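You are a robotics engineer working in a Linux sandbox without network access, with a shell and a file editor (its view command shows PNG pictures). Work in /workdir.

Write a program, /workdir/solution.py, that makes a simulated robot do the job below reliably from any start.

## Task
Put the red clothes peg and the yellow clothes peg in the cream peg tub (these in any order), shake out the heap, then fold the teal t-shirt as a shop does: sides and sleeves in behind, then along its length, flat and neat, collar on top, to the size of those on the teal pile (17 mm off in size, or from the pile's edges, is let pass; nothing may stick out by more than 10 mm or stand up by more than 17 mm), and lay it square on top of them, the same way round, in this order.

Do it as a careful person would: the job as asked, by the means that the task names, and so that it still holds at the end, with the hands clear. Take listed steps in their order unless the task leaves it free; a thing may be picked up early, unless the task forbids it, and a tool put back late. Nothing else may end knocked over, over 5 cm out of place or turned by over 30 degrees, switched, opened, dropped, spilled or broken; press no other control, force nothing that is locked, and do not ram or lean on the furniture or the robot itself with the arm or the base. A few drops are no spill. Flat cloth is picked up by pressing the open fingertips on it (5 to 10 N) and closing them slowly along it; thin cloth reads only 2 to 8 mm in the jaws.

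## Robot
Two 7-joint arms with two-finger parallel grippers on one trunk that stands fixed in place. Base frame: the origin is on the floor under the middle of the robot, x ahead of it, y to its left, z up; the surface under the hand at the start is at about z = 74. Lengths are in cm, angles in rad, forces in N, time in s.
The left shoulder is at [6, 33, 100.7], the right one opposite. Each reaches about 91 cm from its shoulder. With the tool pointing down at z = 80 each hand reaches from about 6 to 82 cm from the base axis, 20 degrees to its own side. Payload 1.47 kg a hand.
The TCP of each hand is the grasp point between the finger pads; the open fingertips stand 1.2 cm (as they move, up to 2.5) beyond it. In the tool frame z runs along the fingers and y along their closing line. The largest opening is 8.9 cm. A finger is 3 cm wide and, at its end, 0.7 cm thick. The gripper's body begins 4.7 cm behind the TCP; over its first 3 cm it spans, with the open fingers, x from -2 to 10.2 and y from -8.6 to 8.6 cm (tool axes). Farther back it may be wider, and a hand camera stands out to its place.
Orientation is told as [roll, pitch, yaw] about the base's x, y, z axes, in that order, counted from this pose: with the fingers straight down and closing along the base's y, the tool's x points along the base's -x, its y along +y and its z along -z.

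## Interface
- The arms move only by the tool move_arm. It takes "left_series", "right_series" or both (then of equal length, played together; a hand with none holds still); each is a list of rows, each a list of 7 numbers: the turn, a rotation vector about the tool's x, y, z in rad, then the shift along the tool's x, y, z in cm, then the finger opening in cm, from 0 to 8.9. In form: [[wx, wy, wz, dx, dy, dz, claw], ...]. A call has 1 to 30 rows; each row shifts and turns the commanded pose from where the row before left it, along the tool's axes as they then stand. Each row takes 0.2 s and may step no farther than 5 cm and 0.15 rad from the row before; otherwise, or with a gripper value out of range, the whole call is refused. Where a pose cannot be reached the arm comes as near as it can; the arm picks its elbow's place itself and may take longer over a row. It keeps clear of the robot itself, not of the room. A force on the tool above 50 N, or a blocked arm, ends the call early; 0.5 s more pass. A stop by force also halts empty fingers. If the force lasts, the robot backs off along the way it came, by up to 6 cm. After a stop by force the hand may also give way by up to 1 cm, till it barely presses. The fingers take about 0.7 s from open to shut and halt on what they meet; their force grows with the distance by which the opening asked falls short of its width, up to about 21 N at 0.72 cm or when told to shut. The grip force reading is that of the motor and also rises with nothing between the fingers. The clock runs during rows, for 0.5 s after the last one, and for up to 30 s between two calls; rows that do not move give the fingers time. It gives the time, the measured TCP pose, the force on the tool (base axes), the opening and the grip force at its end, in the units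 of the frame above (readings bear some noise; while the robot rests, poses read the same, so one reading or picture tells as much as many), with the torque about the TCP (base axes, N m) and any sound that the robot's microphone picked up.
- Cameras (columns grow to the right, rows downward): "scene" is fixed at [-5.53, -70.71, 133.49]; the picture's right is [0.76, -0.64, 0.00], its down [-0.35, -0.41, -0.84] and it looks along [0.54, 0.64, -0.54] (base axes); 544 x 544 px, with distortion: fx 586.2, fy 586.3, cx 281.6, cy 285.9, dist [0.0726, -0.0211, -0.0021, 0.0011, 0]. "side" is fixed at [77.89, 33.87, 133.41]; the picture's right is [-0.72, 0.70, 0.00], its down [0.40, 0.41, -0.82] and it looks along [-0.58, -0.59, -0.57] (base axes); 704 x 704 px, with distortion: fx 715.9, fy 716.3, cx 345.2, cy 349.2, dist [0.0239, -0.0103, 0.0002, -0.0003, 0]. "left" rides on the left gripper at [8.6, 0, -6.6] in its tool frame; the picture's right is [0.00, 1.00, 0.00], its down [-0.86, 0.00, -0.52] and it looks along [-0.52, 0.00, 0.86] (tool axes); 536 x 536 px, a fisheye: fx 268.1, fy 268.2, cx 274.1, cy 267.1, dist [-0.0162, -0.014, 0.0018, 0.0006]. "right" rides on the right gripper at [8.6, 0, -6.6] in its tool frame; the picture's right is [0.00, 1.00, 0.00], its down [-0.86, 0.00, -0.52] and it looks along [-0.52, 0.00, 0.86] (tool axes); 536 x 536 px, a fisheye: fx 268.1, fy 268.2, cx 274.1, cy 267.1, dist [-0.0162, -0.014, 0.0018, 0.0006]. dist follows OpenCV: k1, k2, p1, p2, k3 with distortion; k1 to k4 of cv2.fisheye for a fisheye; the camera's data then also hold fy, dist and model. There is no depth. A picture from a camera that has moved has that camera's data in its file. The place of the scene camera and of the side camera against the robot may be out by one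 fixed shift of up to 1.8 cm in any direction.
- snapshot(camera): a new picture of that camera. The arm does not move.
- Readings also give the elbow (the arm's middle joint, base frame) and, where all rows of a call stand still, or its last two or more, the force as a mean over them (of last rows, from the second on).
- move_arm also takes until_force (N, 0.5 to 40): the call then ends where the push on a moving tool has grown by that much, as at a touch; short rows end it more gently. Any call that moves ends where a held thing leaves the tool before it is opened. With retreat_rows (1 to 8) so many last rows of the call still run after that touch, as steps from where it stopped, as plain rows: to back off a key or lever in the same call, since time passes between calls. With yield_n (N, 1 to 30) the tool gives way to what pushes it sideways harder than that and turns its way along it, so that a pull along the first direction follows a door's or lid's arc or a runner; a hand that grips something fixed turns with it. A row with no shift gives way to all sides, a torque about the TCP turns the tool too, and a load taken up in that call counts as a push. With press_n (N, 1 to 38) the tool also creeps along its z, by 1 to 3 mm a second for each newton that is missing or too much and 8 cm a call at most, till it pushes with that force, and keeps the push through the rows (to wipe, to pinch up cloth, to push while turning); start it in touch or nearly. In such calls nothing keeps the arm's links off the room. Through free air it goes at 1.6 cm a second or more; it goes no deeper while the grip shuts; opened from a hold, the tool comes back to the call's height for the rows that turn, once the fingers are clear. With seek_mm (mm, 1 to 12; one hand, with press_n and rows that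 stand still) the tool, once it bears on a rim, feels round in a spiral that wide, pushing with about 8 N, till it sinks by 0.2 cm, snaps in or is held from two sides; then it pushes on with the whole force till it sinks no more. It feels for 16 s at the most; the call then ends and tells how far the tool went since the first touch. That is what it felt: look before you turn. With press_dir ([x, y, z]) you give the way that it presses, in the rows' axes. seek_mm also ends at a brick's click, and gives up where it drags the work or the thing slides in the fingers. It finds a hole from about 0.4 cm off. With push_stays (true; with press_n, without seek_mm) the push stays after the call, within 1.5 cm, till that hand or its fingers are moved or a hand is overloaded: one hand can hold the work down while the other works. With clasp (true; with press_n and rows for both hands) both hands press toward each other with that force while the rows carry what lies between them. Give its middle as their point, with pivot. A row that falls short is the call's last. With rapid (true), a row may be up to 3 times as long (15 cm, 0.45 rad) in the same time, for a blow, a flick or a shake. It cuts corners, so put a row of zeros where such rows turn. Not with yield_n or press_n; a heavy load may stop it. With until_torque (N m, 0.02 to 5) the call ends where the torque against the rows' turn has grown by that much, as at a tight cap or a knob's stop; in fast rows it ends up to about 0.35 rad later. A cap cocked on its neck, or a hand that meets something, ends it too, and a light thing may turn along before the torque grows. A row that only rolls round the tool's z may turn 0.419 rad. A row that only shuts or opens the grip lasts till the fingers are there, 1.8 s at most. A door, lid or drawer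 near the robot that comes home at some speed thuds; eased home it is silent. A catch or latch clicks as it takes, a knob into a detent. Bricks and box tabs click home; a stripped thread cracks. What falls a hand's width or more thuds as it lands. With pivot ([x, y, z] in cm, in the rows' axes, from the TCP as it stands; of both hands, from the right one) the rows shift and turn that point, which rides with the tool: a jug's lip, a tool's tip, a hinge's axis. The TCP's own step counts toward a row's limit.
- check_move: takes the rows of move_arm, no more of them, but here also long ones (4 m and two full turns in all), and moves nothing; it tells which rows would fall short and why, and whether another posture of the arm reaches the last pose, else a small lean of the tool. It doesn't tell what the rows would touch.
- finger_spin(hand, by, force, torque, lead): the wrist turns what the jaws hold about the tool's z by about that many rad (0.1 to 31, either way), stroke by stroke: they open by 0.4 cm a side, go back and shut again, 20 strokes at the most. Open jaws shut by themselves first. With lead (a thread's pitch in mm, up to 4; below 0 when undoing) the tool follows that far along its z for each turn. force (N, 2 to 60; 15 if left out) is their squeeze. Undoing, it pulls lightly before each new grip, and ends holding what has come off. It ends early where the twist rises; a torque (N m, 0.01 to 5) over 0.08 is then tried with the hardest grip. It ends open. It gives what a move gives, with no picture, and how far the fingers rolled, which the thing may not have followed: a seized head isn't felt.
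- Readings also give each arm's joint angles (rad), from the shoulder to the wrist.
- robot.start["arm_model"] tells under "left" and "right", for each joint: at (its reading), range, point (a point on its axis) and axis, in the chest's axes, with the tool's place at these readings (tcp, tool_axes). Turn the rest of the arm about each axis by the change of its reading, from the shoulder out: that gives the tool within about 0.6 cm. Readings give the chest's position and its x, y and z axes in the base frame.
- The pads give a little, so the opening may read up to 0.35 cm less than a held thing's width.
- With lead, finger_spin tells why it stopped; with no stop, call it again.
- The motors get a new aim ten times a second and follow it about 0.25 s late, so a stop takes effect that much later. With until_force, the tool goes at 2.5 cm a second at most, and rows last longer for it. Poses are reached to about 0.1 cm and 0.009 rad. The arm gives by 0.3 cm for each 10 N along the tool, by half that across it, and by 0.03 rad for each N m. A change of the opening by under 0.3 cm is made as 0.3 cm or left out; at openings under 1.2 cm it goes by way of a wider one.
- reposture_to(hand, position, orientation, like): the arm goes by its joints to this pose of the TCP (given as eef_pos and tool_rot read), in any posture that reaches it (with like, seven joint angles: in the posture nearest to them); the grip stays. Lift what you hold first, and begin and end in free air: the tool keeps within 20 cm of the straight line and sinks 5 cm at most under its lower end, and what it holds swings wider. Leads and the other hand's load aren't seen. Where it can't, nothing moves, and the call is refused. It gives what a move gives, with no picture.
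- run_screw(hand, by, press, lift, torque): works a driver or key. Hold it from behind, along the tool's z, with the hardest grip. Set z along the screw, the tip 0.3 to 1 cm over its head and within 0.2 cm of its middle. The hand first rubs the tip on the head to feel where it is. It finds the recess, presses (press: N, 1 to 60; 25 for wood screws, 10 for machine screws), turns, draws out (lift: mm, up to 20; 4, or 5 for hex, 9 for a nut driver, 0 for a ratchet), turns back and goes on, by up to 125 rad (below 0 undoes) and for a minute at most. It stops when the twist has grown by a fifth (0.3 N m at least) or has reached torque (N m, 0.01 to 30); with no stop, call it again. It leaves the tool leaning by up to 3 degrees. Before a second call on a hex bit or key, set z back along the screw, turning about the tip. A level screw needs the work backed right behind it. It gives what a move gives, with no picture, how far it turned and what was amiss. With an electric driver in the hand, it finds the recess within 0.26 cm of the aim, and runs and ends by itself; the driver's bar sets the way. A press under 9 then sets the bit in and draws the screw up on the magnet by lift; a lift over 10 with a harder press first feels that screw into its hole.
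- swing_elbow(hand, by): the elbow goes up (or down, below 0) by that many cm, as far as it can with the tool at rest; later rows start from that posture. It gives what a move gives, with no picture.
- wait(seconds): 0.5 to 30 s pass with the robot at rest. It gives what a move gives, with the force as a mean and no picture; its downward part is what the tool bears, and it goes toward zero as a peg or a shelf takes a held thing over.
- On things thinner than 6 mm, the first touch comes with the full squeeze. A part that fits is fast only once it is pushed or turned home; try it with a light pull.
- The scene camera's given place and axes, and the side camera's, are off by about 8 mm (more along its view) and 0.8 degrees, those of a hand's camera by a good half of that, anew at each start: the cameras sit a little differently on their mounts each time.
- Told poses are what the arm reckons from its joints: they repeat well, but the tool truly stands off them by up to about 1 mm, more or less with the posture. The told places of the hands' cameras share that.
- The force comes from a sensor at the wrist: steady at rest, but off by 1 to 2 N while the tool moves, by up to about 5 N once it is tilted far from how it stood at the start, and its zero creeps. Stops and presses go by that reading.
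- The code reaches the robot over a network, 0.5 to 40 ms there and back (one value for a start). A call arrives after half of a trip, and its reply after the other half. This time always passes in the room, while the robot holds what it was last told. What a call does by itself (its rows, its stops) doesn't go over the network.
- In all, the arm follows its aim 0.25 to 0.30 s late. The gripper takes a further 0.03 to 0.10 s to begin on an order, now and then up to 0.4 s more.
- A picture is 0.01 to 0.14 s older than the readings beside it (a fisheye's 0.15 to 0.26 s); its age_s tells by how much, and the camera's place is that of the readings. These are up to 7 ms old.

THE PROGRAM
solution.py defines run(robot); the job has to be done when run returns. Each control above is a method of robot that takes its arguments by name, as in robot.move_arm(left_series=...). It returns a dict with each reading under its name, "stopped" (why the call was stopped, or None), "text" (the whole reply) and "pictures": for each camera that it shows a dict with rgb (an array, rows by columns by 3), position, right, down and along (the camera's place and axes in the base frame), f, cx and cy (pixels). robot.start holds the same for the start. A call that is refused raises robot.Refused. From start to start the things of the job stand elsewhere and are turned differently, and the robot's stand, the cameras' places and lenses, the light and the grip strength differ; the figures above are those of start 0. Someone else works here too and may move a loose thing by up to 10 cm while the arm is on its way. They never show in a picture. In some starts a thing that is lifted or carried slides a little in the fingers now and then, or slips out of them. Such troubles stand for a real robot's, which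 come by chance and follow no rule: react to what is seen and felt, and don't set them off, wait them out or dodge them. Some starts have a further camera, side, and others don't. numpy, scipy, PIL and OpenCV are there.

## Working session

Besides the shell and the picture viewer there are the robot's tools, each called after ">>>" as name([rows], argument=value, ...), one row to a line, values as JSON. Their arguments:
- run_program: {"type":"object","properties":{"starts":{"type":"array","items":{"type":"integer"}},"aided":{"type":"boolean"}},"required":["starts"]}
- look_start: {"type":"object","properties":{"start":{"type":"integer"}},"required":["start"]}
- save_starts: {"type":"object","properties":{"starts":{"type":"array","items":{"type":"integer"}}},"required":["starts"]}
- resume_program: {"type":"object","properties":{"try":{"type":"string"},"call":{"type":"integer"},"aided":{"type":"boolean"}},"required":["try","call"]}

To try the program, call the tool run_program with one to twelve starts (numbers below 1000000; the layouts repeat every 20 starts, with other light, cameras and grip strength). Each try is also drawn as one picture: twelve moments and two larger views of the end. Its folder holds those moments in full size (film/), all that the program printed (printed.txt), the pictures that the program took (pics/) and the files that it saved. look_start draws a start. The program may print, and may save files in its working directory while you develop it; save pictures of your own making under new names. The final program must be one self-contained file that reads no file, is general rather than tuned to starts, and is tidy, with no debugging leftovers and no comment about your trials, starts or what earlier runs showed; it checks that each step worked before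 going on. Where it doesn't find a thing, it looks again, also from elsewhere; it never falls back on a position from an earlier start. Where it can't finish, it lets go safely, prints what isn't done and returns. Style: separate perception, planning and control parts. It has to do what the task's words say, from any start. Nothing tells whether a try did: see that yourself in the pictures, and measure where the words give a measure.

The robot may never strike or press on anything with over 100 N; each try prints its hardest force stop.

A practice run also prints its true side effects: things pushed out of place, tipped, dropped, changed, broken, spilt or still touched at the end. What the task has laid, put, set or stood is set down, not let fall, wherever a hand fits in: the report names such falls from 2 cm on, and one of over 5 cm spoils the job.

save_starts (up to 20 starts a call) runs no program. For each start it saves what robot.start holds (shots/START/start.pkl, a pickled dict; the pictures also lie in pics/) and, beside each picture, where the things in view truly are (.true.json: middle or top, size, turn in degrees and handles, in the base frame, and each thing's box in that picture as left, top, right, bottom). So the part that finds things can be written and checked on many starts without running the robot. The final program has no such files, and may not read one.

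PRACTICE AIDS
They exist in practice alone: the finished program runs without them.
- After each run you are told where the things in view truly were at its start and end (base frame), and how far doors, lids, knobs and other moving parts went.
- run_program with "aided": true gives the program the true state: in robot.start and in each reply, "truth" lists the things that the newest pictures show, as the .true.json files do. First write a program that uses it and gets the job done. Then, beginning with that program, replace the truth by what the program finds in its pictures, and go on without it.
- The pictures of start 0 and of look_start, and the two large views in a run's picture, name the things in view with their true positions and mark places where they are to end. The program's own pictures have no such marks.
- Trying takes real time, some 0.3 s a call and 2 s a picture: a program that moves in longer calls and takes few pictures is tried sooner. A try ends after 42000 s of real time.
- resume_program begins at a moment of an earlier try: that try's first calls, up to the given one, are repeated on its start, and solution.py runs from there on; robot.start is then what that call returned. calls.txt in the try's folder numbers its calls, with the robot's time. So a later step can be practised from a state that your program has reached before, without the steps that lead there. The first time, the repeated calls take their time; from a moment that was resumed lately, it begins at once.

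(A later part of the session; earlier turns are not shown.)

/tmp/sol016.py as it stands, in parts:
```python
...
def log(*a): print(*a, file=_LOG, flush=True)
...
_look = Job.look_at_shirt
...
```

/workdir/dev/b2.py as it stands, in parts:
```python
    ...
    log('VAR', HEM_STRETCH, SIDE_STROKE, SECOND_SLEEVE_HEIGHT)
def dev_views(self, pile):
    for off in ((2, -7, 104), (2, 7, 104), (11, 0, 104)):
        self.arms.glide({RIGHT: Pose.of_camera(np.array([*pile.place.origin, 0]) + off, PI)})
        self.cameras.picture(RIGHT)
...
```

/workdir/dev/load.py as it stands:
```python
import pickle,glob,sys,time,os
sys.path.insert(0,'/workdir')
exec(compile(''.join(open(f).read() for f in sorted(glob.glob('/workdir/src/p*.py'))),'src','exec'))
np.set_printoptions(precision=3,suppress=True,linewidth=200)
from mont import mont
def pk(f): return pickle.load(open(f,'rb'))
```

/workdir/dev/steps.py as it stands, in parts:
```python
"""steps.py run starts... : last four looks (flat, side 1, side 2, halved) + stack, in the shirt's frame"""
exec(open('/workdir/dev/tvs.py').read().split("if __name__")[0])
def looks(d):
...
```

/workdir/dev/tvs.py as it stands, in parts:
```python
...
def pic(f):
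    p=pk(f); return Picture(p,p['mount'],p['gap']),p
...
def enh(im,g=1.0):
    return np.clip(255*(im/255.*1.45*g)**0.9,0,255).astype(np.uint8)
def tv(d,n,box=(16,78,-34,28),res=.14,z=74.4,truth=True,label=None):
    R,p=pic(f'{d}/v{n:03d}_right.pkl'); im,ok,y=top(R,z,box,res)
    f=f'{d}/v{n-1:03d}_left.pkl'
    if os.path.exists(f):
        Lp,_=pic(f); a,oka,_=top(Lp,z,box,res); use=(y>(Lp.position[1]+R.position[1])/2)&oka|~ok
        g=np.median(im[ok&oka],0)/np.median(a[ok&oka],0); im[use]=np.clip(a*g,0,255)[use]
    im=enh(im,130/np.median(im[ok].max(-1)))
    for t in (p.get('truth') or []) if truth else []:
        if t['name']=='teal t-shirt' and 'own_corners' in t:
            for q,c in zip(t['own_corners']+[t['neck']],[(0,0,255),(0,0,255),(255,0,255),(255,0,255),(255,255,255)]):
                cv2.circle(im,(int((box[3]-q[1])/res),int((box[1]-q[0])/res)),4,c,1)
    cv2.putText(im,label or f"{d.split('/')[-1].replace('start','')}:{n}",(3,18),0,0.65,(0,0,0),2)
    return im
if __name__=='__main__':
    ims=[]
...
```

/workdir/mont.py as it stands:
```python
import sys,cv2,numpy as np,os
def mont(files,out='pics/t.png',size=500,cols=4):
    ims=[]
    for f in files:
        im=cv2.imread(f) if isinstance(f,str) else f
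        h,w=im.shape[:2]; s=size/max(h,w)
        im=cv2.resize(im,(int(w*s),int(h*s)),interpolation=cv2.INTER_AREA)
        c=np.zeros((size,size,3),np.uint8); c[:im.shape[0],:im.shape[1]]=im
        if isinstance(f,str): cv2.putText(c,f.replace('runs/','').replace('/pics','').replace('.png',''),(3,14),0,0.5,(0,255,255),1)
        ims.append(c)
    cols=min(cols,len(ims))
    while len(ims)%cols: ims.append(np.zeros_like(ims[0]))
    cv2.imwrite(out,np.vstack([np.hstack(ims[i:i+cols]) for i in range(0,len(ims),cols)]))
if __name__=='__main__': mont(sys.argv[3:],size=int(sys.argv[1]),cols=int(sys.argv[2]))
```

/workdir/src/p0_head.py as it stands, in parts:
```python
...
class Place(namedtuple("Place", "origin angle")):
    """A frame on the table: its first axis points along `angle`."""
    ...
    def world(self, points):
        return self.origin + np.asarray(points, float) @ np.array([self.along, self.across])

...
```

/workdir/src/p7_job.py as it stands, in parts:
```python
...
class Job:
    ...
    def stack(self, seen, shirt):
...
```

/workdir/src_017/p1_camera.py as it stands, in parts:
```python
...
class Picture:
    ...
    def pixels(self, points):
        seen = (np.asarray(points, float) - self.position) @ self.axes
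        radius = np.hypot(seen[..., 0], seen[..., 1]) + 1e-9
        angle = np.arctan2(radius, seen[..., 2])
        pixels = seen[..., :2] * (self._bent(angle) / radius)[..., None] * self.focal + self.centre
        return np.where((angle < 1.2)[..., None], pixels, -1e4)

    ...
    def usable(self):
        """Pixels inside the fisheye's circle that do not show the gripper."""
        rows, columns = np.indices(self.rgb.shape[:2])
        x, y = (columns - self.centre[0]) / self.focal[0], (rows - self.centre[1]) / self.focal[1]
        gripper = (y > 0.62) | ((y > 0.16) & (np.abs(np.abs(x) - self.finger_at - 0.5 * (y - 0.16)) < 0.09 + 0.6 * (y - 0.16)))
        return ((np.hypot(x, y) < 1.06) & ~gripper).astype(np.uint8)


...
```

View /workdir/pics/t1.png

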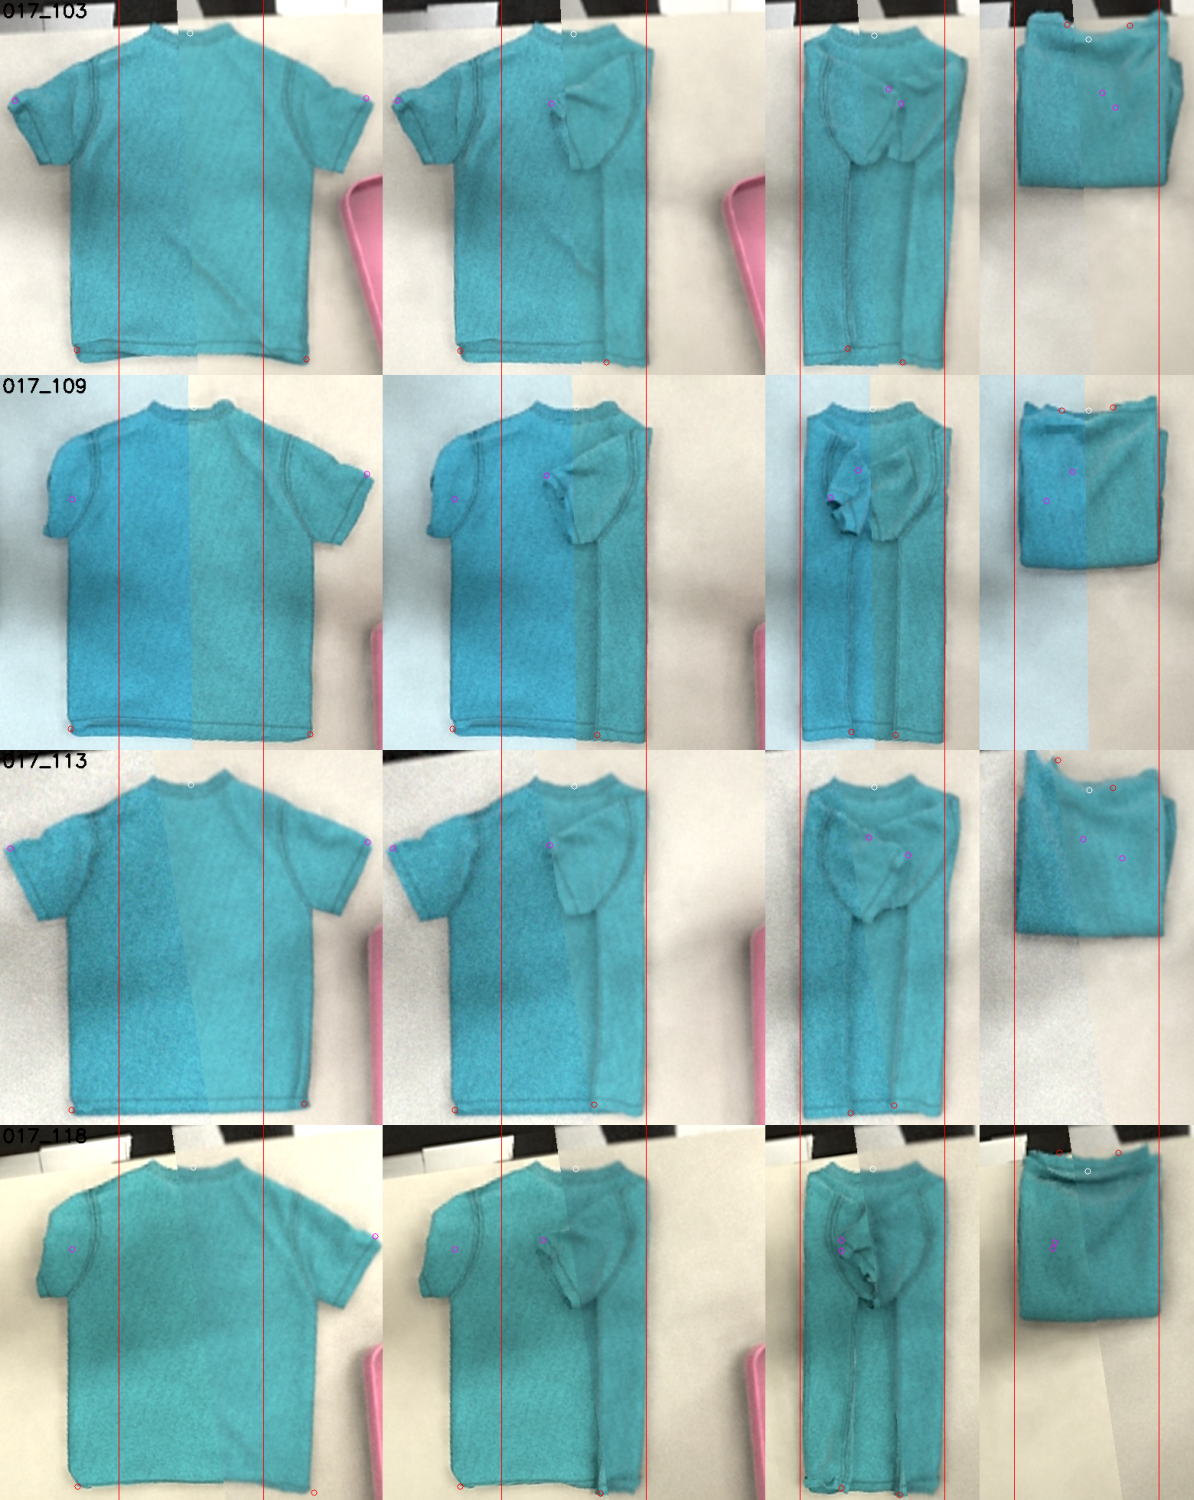

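View /workdir/pics/t.png

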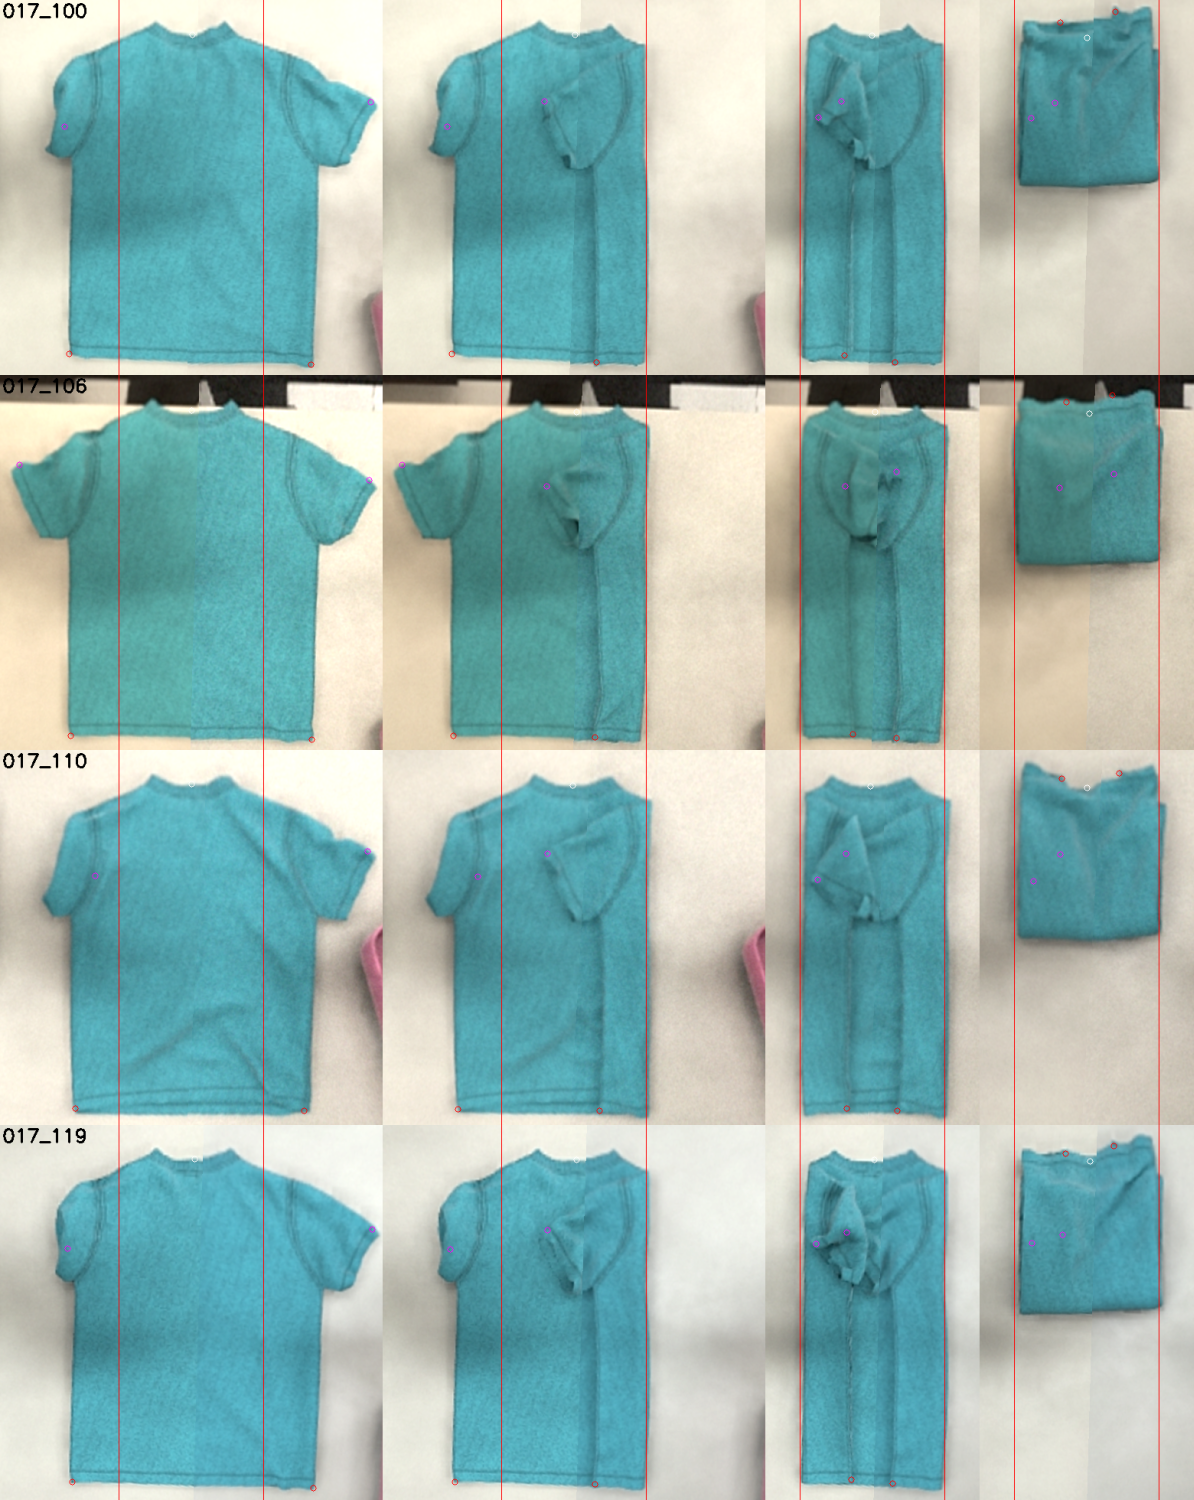

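```bash
cd /workdir && cat > dev/hang.py <<'E'
import sys,glob,cv2,numpy as np
sys.path.insert(0,'/workdir')
from mont import mont
run=sys.argv[1]; idx=[int(i) for i in sys.argv[2].split(',')]; ims=[]
for s in sys.argv[3:]:
    fs=sorted(glob.glob(f'runs/{run}_start{s}/o*_stack.jpg')); ref=cv2.imread(sorted(glob.glob(f'runs/{run}_start{s}/o*_look.jpg'))[-2]).astype(float)
    teal=lambda im:(im[...,2]<.66*(im[...,0]+im[...,1])/2)&(im[...,1]>25)
    for i in idx:
        im=cv2.imread(fs[i]); m=(teal(im.astype(float))&~(cv2.dilate(teal(ref).astype(np.uint8),np.ones((9,9)))>0)).astype(np.uint8)
        m=cv2.morphologyEx(m,cv2.MORPH_OPEN,np.ones((5,5))); n,l,st,c=cv2.connectedComponentsWithStats(m)
        x,y=c[1+st[1:,4].argmax()].astype(int) if n>1 else (352,352)
        im=cv2.copyMakeBorder(im,130,130,130,130,0)[y:y+260,x:x+260]
        im=cv2.resize(np.clip(255*(im/255*1.8)**.85,0,255).astype(np.uint8),(400,400),interpolation=cv2.INTER_CUBIC); cv2.putText(im,f'{s}/{i}',(3,20),0,.7,(0,0,255),2); ims.append(im)
mont(ims,size=400,cols=4)
E
python dev/hang.py 017 0,1 104 102 112 107 100 119 109 110
```

```text
(no output)
```

View /workdir/pics/t.png

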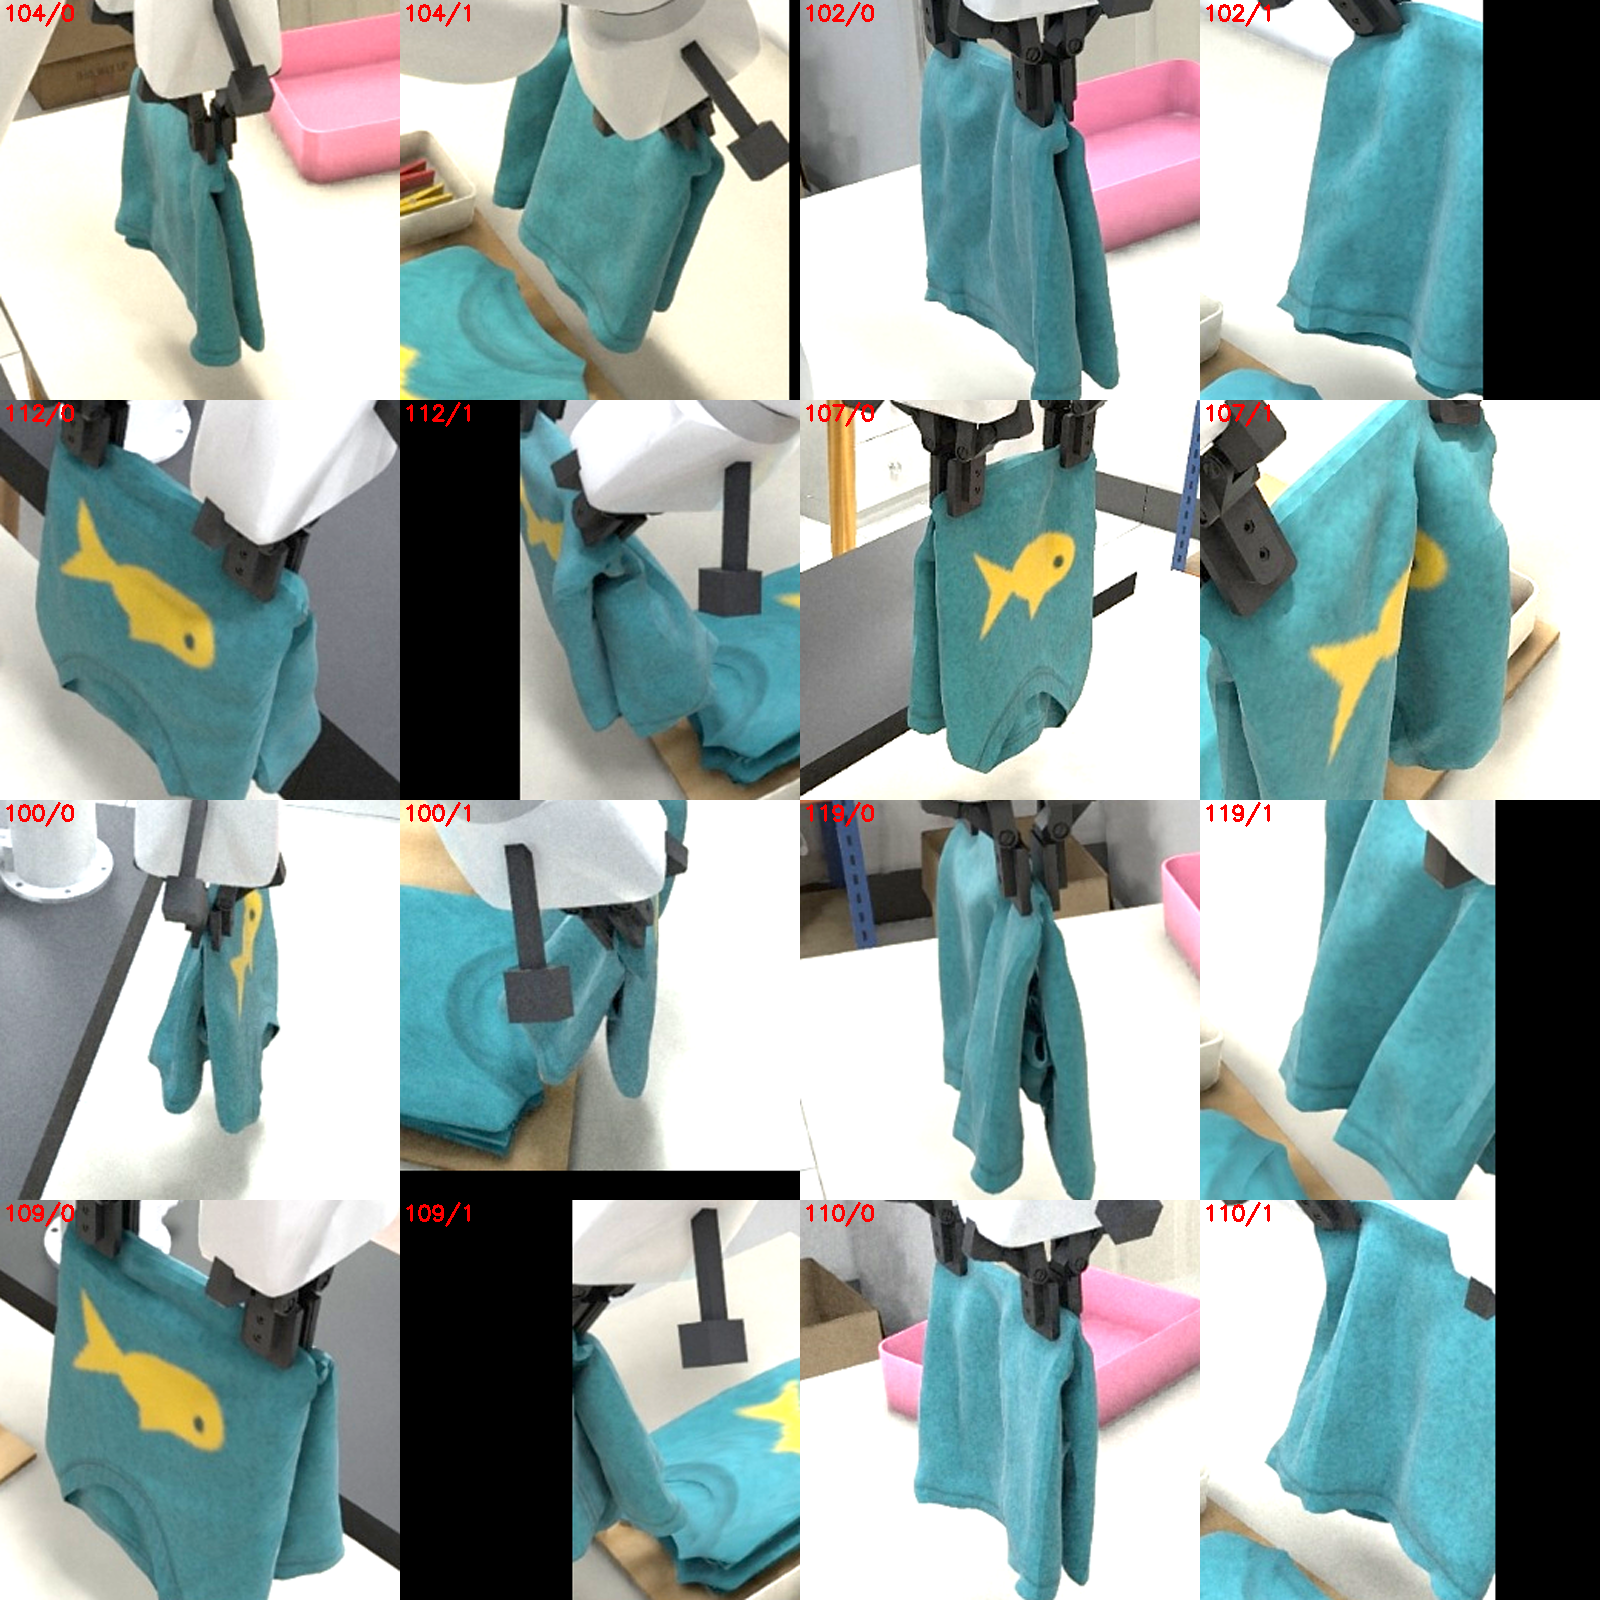

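```bash
cd /workdir
python dev/tvs.py 390 4 017:113:95,107,131,144 017:118:95,107,119,131; grep -n -A12 "^#95 " runs/017_start113/log.txt | cut -c1-230
```

```text
87:#95 snap right spread_out/look_at_shirt {'own_corners': [[68.9, 5.4, 74.8], [65.0, -24.6, 74.7], [36.0, -20.7, 74.1], [36.9, 17.7, 75.1]], 'neck': [25.2, -3.8, 74.4], 'lies_open': 0.94, 'top_z': 77.0}
88-   > lying ('dn', 'FLAT', 30.2, array([67.27, -9.23]), -0.129)
89-   > side_fold (-1, [array([-15.29,  15.57]), array([-15.41,  15.69]), array([-20.9 ,  18.37]), array([-21.  ,  17.74])])
90-#97 t=131.8 rt=27 n=8 fold/fold_over L[68.4, 5.7, 77.0] F[0.2, 0.2, 0.0] g2.96 e[33, 26, 112] R[38.0, 17.4, 77.0] F[0.5, -0.2, 0.2] g3.04 e[21, -16, 120]  
91-#98 t=133.7 rt=55 n=7 fold/fold_over L[68.3, 4.6, 76.7] F[0.3, 1.9, 6.2] g0.36 e[33, 26, 112] R[37.8, 16.4, 76.7] F[0.5, 1.6, 4.2] g0.27 e[21, -17, 120] press_n=6  
92-#99 t=136.6 rt=84 n=11 fold/fold_over L[66.7, -4.4, 77.4] F[0.4, -0.3, 1.2] g0.36 e[31, 19, 110] R[34.5, -8.6, 77.0] F[1.3, -0.8, -0.7] g0.27 e[21, -44, 124]  
93-#101 t=139.9 rt=57 n=8 fold/fold_over L[65.8, -10.1, 85.6] F[0.4, 0.1, 0.0] g2.52 e[30, 19, 112] R[33.8, -13.4, 85.7] F[0.5, -0.3, 0.2] g2.57 e[7, -39, 130]  
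94-#103 t=141.7 rt=5 n=6 fold_over/look_at_shirt L[44.9, 7.0, 111.8] F[0.5, 0.3, -0.2] g8.87 e[10, 30, 130] R[44.9, -19.2, 112.0] F[0.0, -0.3, 0.0] g8.87 e[8, -39, 130]  
95-#104 t=143.0 rt=3 reposture left [0.037, -0.031, 0.543, 1.641, 0.014, 1.522, 0.578] -> [0.129, -0.024, 0.454, 1.632, 0.009, 1.529, 0.581] [9.69, 30.18, 130.09] [ 0.02 -0.05  0.  ]
96-#105 t=146.5 rt=9 reposture right [-1.915, 0.297, 2.409, 1.817, -0.199, 1.548, 0.518] -> [0.325, -0.204, 0.016, 1.819, 0.002, 1.525, 0.335] [5.21, -33.19, 130.49] [0.05 0.02 0.  ]
97-#106 snap left fold_over/look_at_shirt 
98-#107 snap right fold_over/look_at_shirt {'own_corners': [[66.7, -6.7, 74.4], [65.1, -24.6, 74.7], [36.3, -21.0, 74.1], [33.6, -13.0, 76.0]], 'neck': [25.3, -8.4, 74.2], 'lies_open': 0.67, 'top_z': 77.0}
99-   !! Mishap ('a side did not fold in straight',) ['fold']
```

View /workdir/pics/t.png

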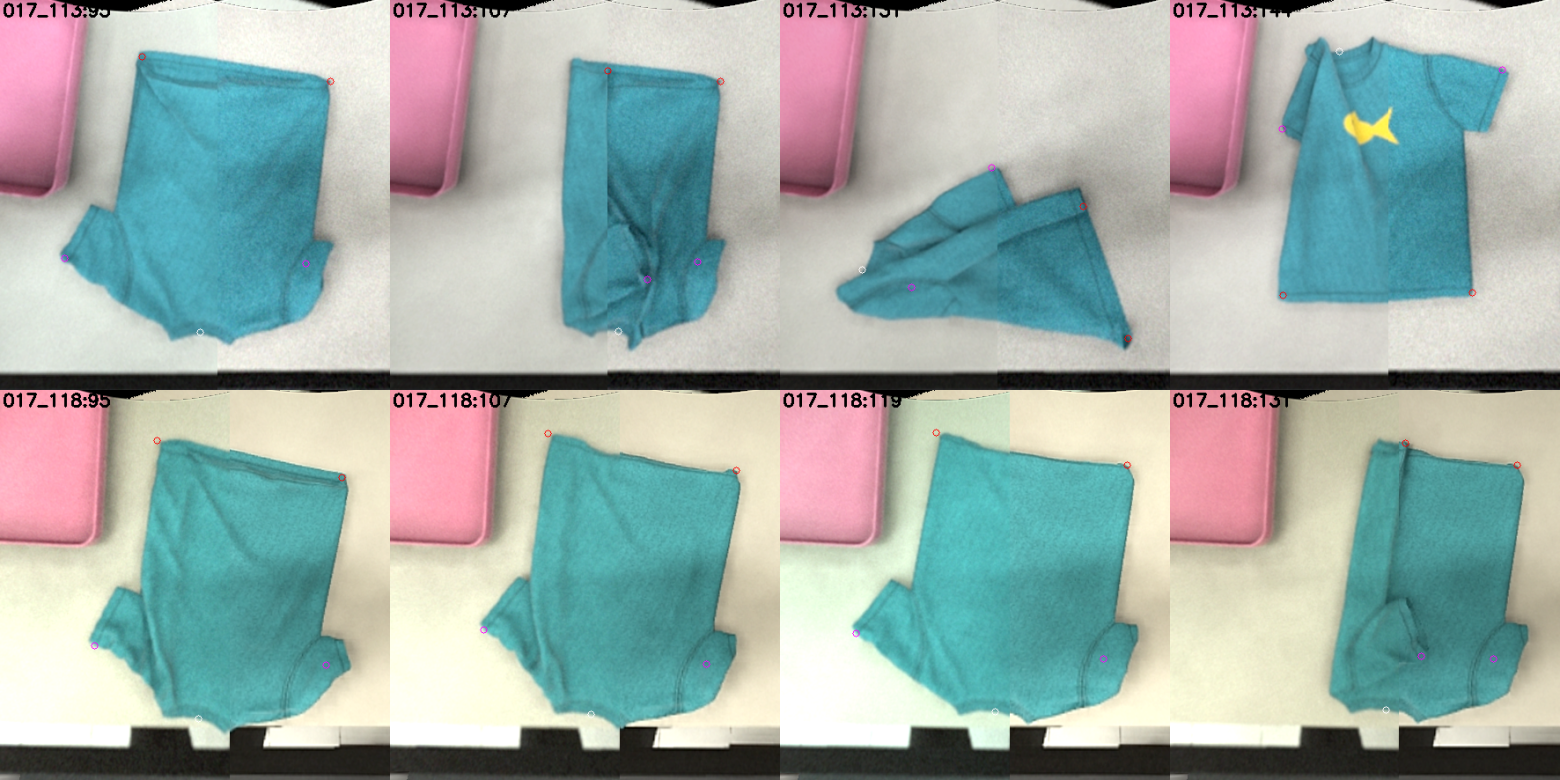

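```bash
cd /workdir && cat > dev/stereo.py <<'E'
"""stereo.py run starts: height map of the final stack from the dev_views"""
exec(open('/workdir/dev/tvs.py').read().split("if __name__")[0])
from scipy.ndimage import median_filter
def height(fs,fr,res=.12):
    Ps=[pic(f)[0] for f in fs]
    u,v=np.meshgrid(np.arange(14,-14,-res),np.arange(14,-14,-res),indexing='ij'); w=fr.world(np.stack([u,v],-1))
    G=[]
    for P in Ps:
        g=np.log(P.rgb.astype(np.float32).mean(-1)+5); g=cv2.GaussianBlur(g,(0,0),.8)-cv2.GaussianBlur(g,(0,0),4); G.append(g/np.sqrt(cv2.GaussianBlur(g*g,(0,0),4)+1e-5))
    zs=np.arange(79,84,.08); S=[]
    for z in zs:
        I=[cv2.remap(g,P.pixels(np.dstack([w,np.full_like(u,z)])).astype(np.float32),None,cv2.INTER_LINEAR) for g,P in zip(G,Ps)]
        S.append(cv2.GaussianBlur(I[0]*I[1]+I[0]*I[2]+I[1]*I[2],(0,0),7))
    H=median_filter(zs[np.argmax(S,0)],9); P=Ps[0]
    im=cv2.remap(P.rgb,P.pixels(np.dstack([w,H])).astype(np.float32),None,cv2.INTER_CUBIC)[...,::-1].copy()
    return H,u,v,enh(im,130/np.median(P.rgb[P.usable()>0].max(-1)))
if __name__=='__main__':
  run=sys.argv[1]; ims=[]
  for s in sys.argv[2:]:
    fs=[f for f in sorted(glob.glob(f'runs/{run}_start{s}/v*_right.pkl')) if 'dev_views' in pk(f)['where']]
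    for k in range(0,len(fs),3):
        T=pk(fs[k])['truth']; pile=[t for t in T if 'folded' in t['name'] and t['centre'][2]>77.3]
        fr=Place(np.array(pile[0]['centre'][:2]),np.radians(pile[0]['yaw']+90)) if pile else fr
        H,u,v,im=height(fs[k:k+3],fr); m=(abs(u+.8)<9.3)&(abs(v)<7.8)
        print(s,k//3,'true top',[t['top_z'] for t in T if t['name']=='teal t-shirt'],'pct 10/50/90/99',np.percentile(H[m],[10,50,90,99]).round(1))
        c=cv2.applyColorMap(np.clip((H-79.5)/3.5*255,0,255).astype(np.uint8),cv2.COLORMAP_TURBO); c[~((abs(u)<11.45)&(abs(v)<9.45))]//=3
        cv2.putText(c,f'{s}/{k//3}',(3,18),0,.6,(255,255,255),2); ims+=[c]
  mont(ims,size=260,cols=6)
E
python dev/stereo.py 017 100 104 106 109 110 112 113 118 119 102 103 107
```

```text
100 0 true top [82.6] pct 10/50/90/99 [80.7 81.5 82.2 82.6]
100 1 true top [82.1] pct 10/50/90/99 [80.6 81.3 82.  82.1]
104 0 true top [82.3] pct 10/50/90/99 [81.  81.6 82.  82.2]
104 1 true top [81.9] pct 10/50/90/99 [80.7 81.2 81.5 81.7]
106 0 true top [82.1] pct 10/50/90/99 [80.4 81.  81.4 83.1]
106 1 true top [82.1] pct 10/50/90/99 [80.2 80.6 81.1 83.2]
109 0 true top [82.3] pct 10/50/90/99 [80.9 81.6 82.1 82.4]
109 1 true top [82.1] pct 10/50/90/99 [80.1 81.2 81.6 81.8]
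110 0 true top [82.4] pct 10/50/90/99 [81.  81.6 82.  82.3]
110 1 true top [82.3] pct 10/50/90/99 [80.8 81.5 82.  82.4]
112 0 true top [82.5] pct 10/50/90/99 [80.7 81.6 82.2 82.5]
112 1 true top [82.3] pct 10/50/90/99 [80.3 80.9 81.6 81.8]
113 0 true top [82.5] pct 10/50/90/99 [80.4 81.  81.6 82. ]
113 1 true top [82.3] pct 10/50/90/99 [80.8 81.2 81.8 82.4]
118 0 true top [82.3] pct 10/50/90/99 [80.8 81.2 81.6 82. ]
118 1 true top [82.2] pct 10/50/90/99 [80.  80.5 81.  81.2]
119 0 true top [82.9] pct 10/50/90/99 [81.1 81.6 82.4 82.8]
102 0 true top [82.6] pct 10/50/90/99 [80.5 81.1 81.7 82. ]
103 0 true top [82.6] pct 10/50/90/99 [80.8 81.4 82.3 82.8]
107 0 true top [82.3] pct 10/50/90/99 [80.8 81.4 81.9 82. ]
```

View /workdir/pics/t.png

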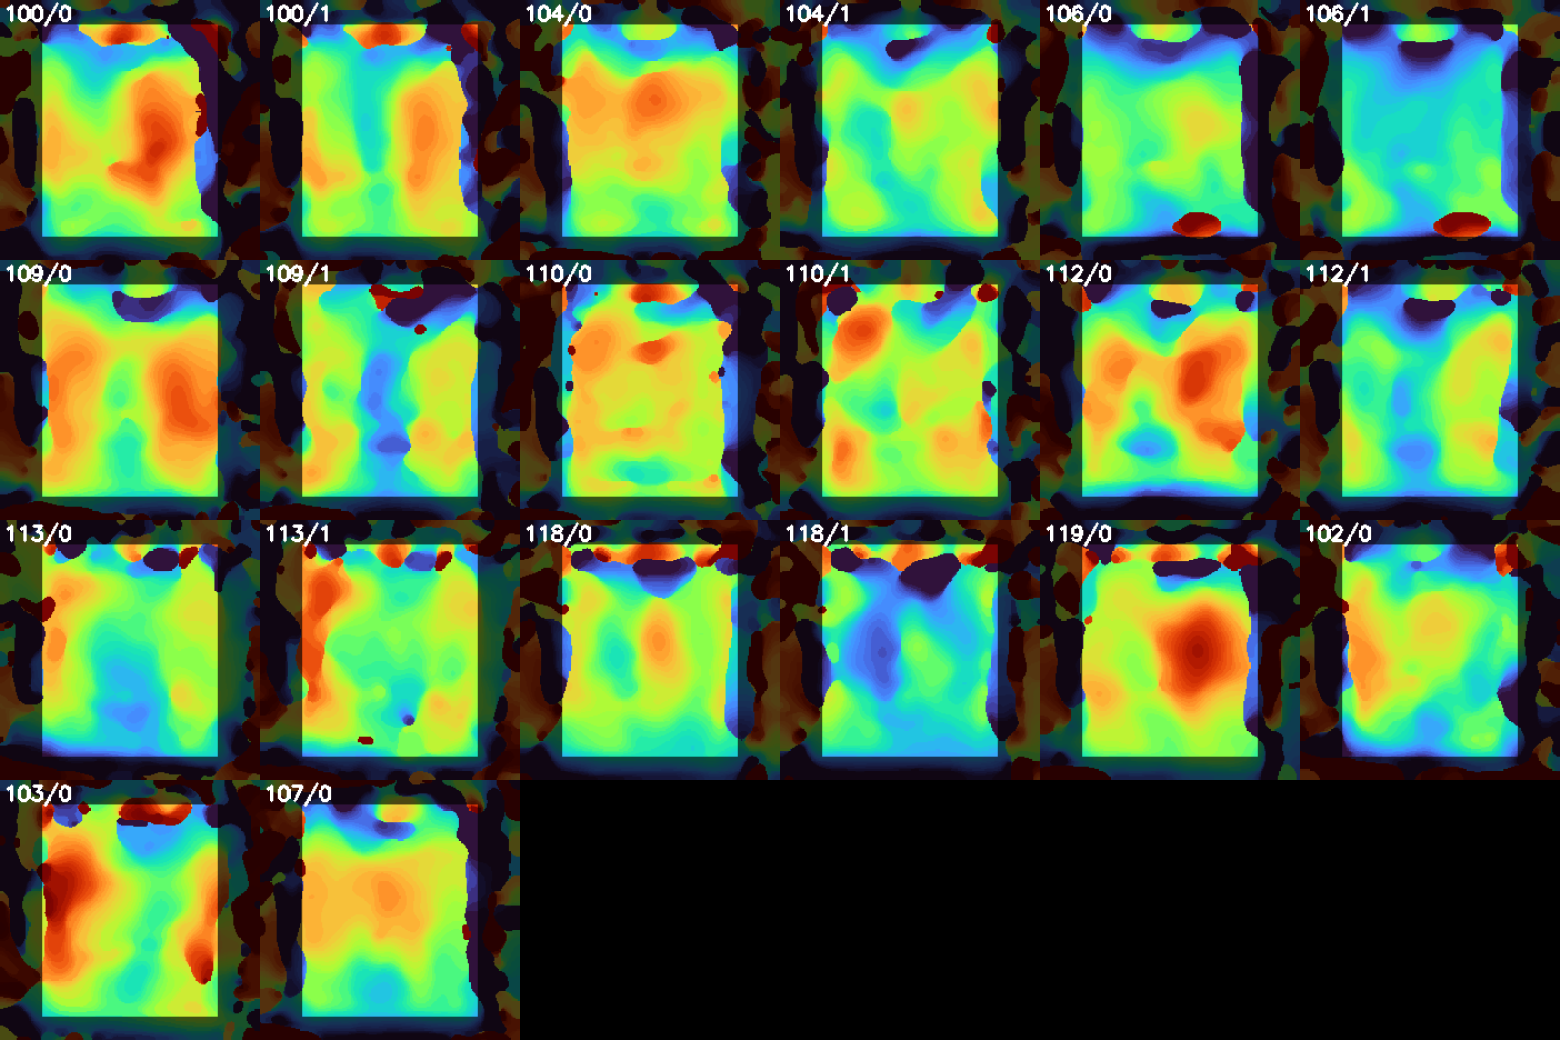

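```bash
cd /workdir && wc -l src/* && cat mk.sh
```

```text
   82 src/p0_head.py
  210 src/p1_camera.py
  112 src/p2_things.py
   97 src/p3_shirt.py
  154 src/p4_paths.py
  213 src/p5_plans.py
  126 src/p6_control.py
  286 src/p7_job.py
 1280 total
#!/bin/bash
# ./mk.sh            -> clean program;  ./mk.sh dev/x.py -> with dev wrapper and extras
if [ $# -eq 0 ]; then cat src/p*.py > solution.py; else cat src/p*.py dev/wrap.py "$@" > solution.py; fi
python -c "import ast;ast.parse(open('solution.py').read())"; wc -l solution.py
```

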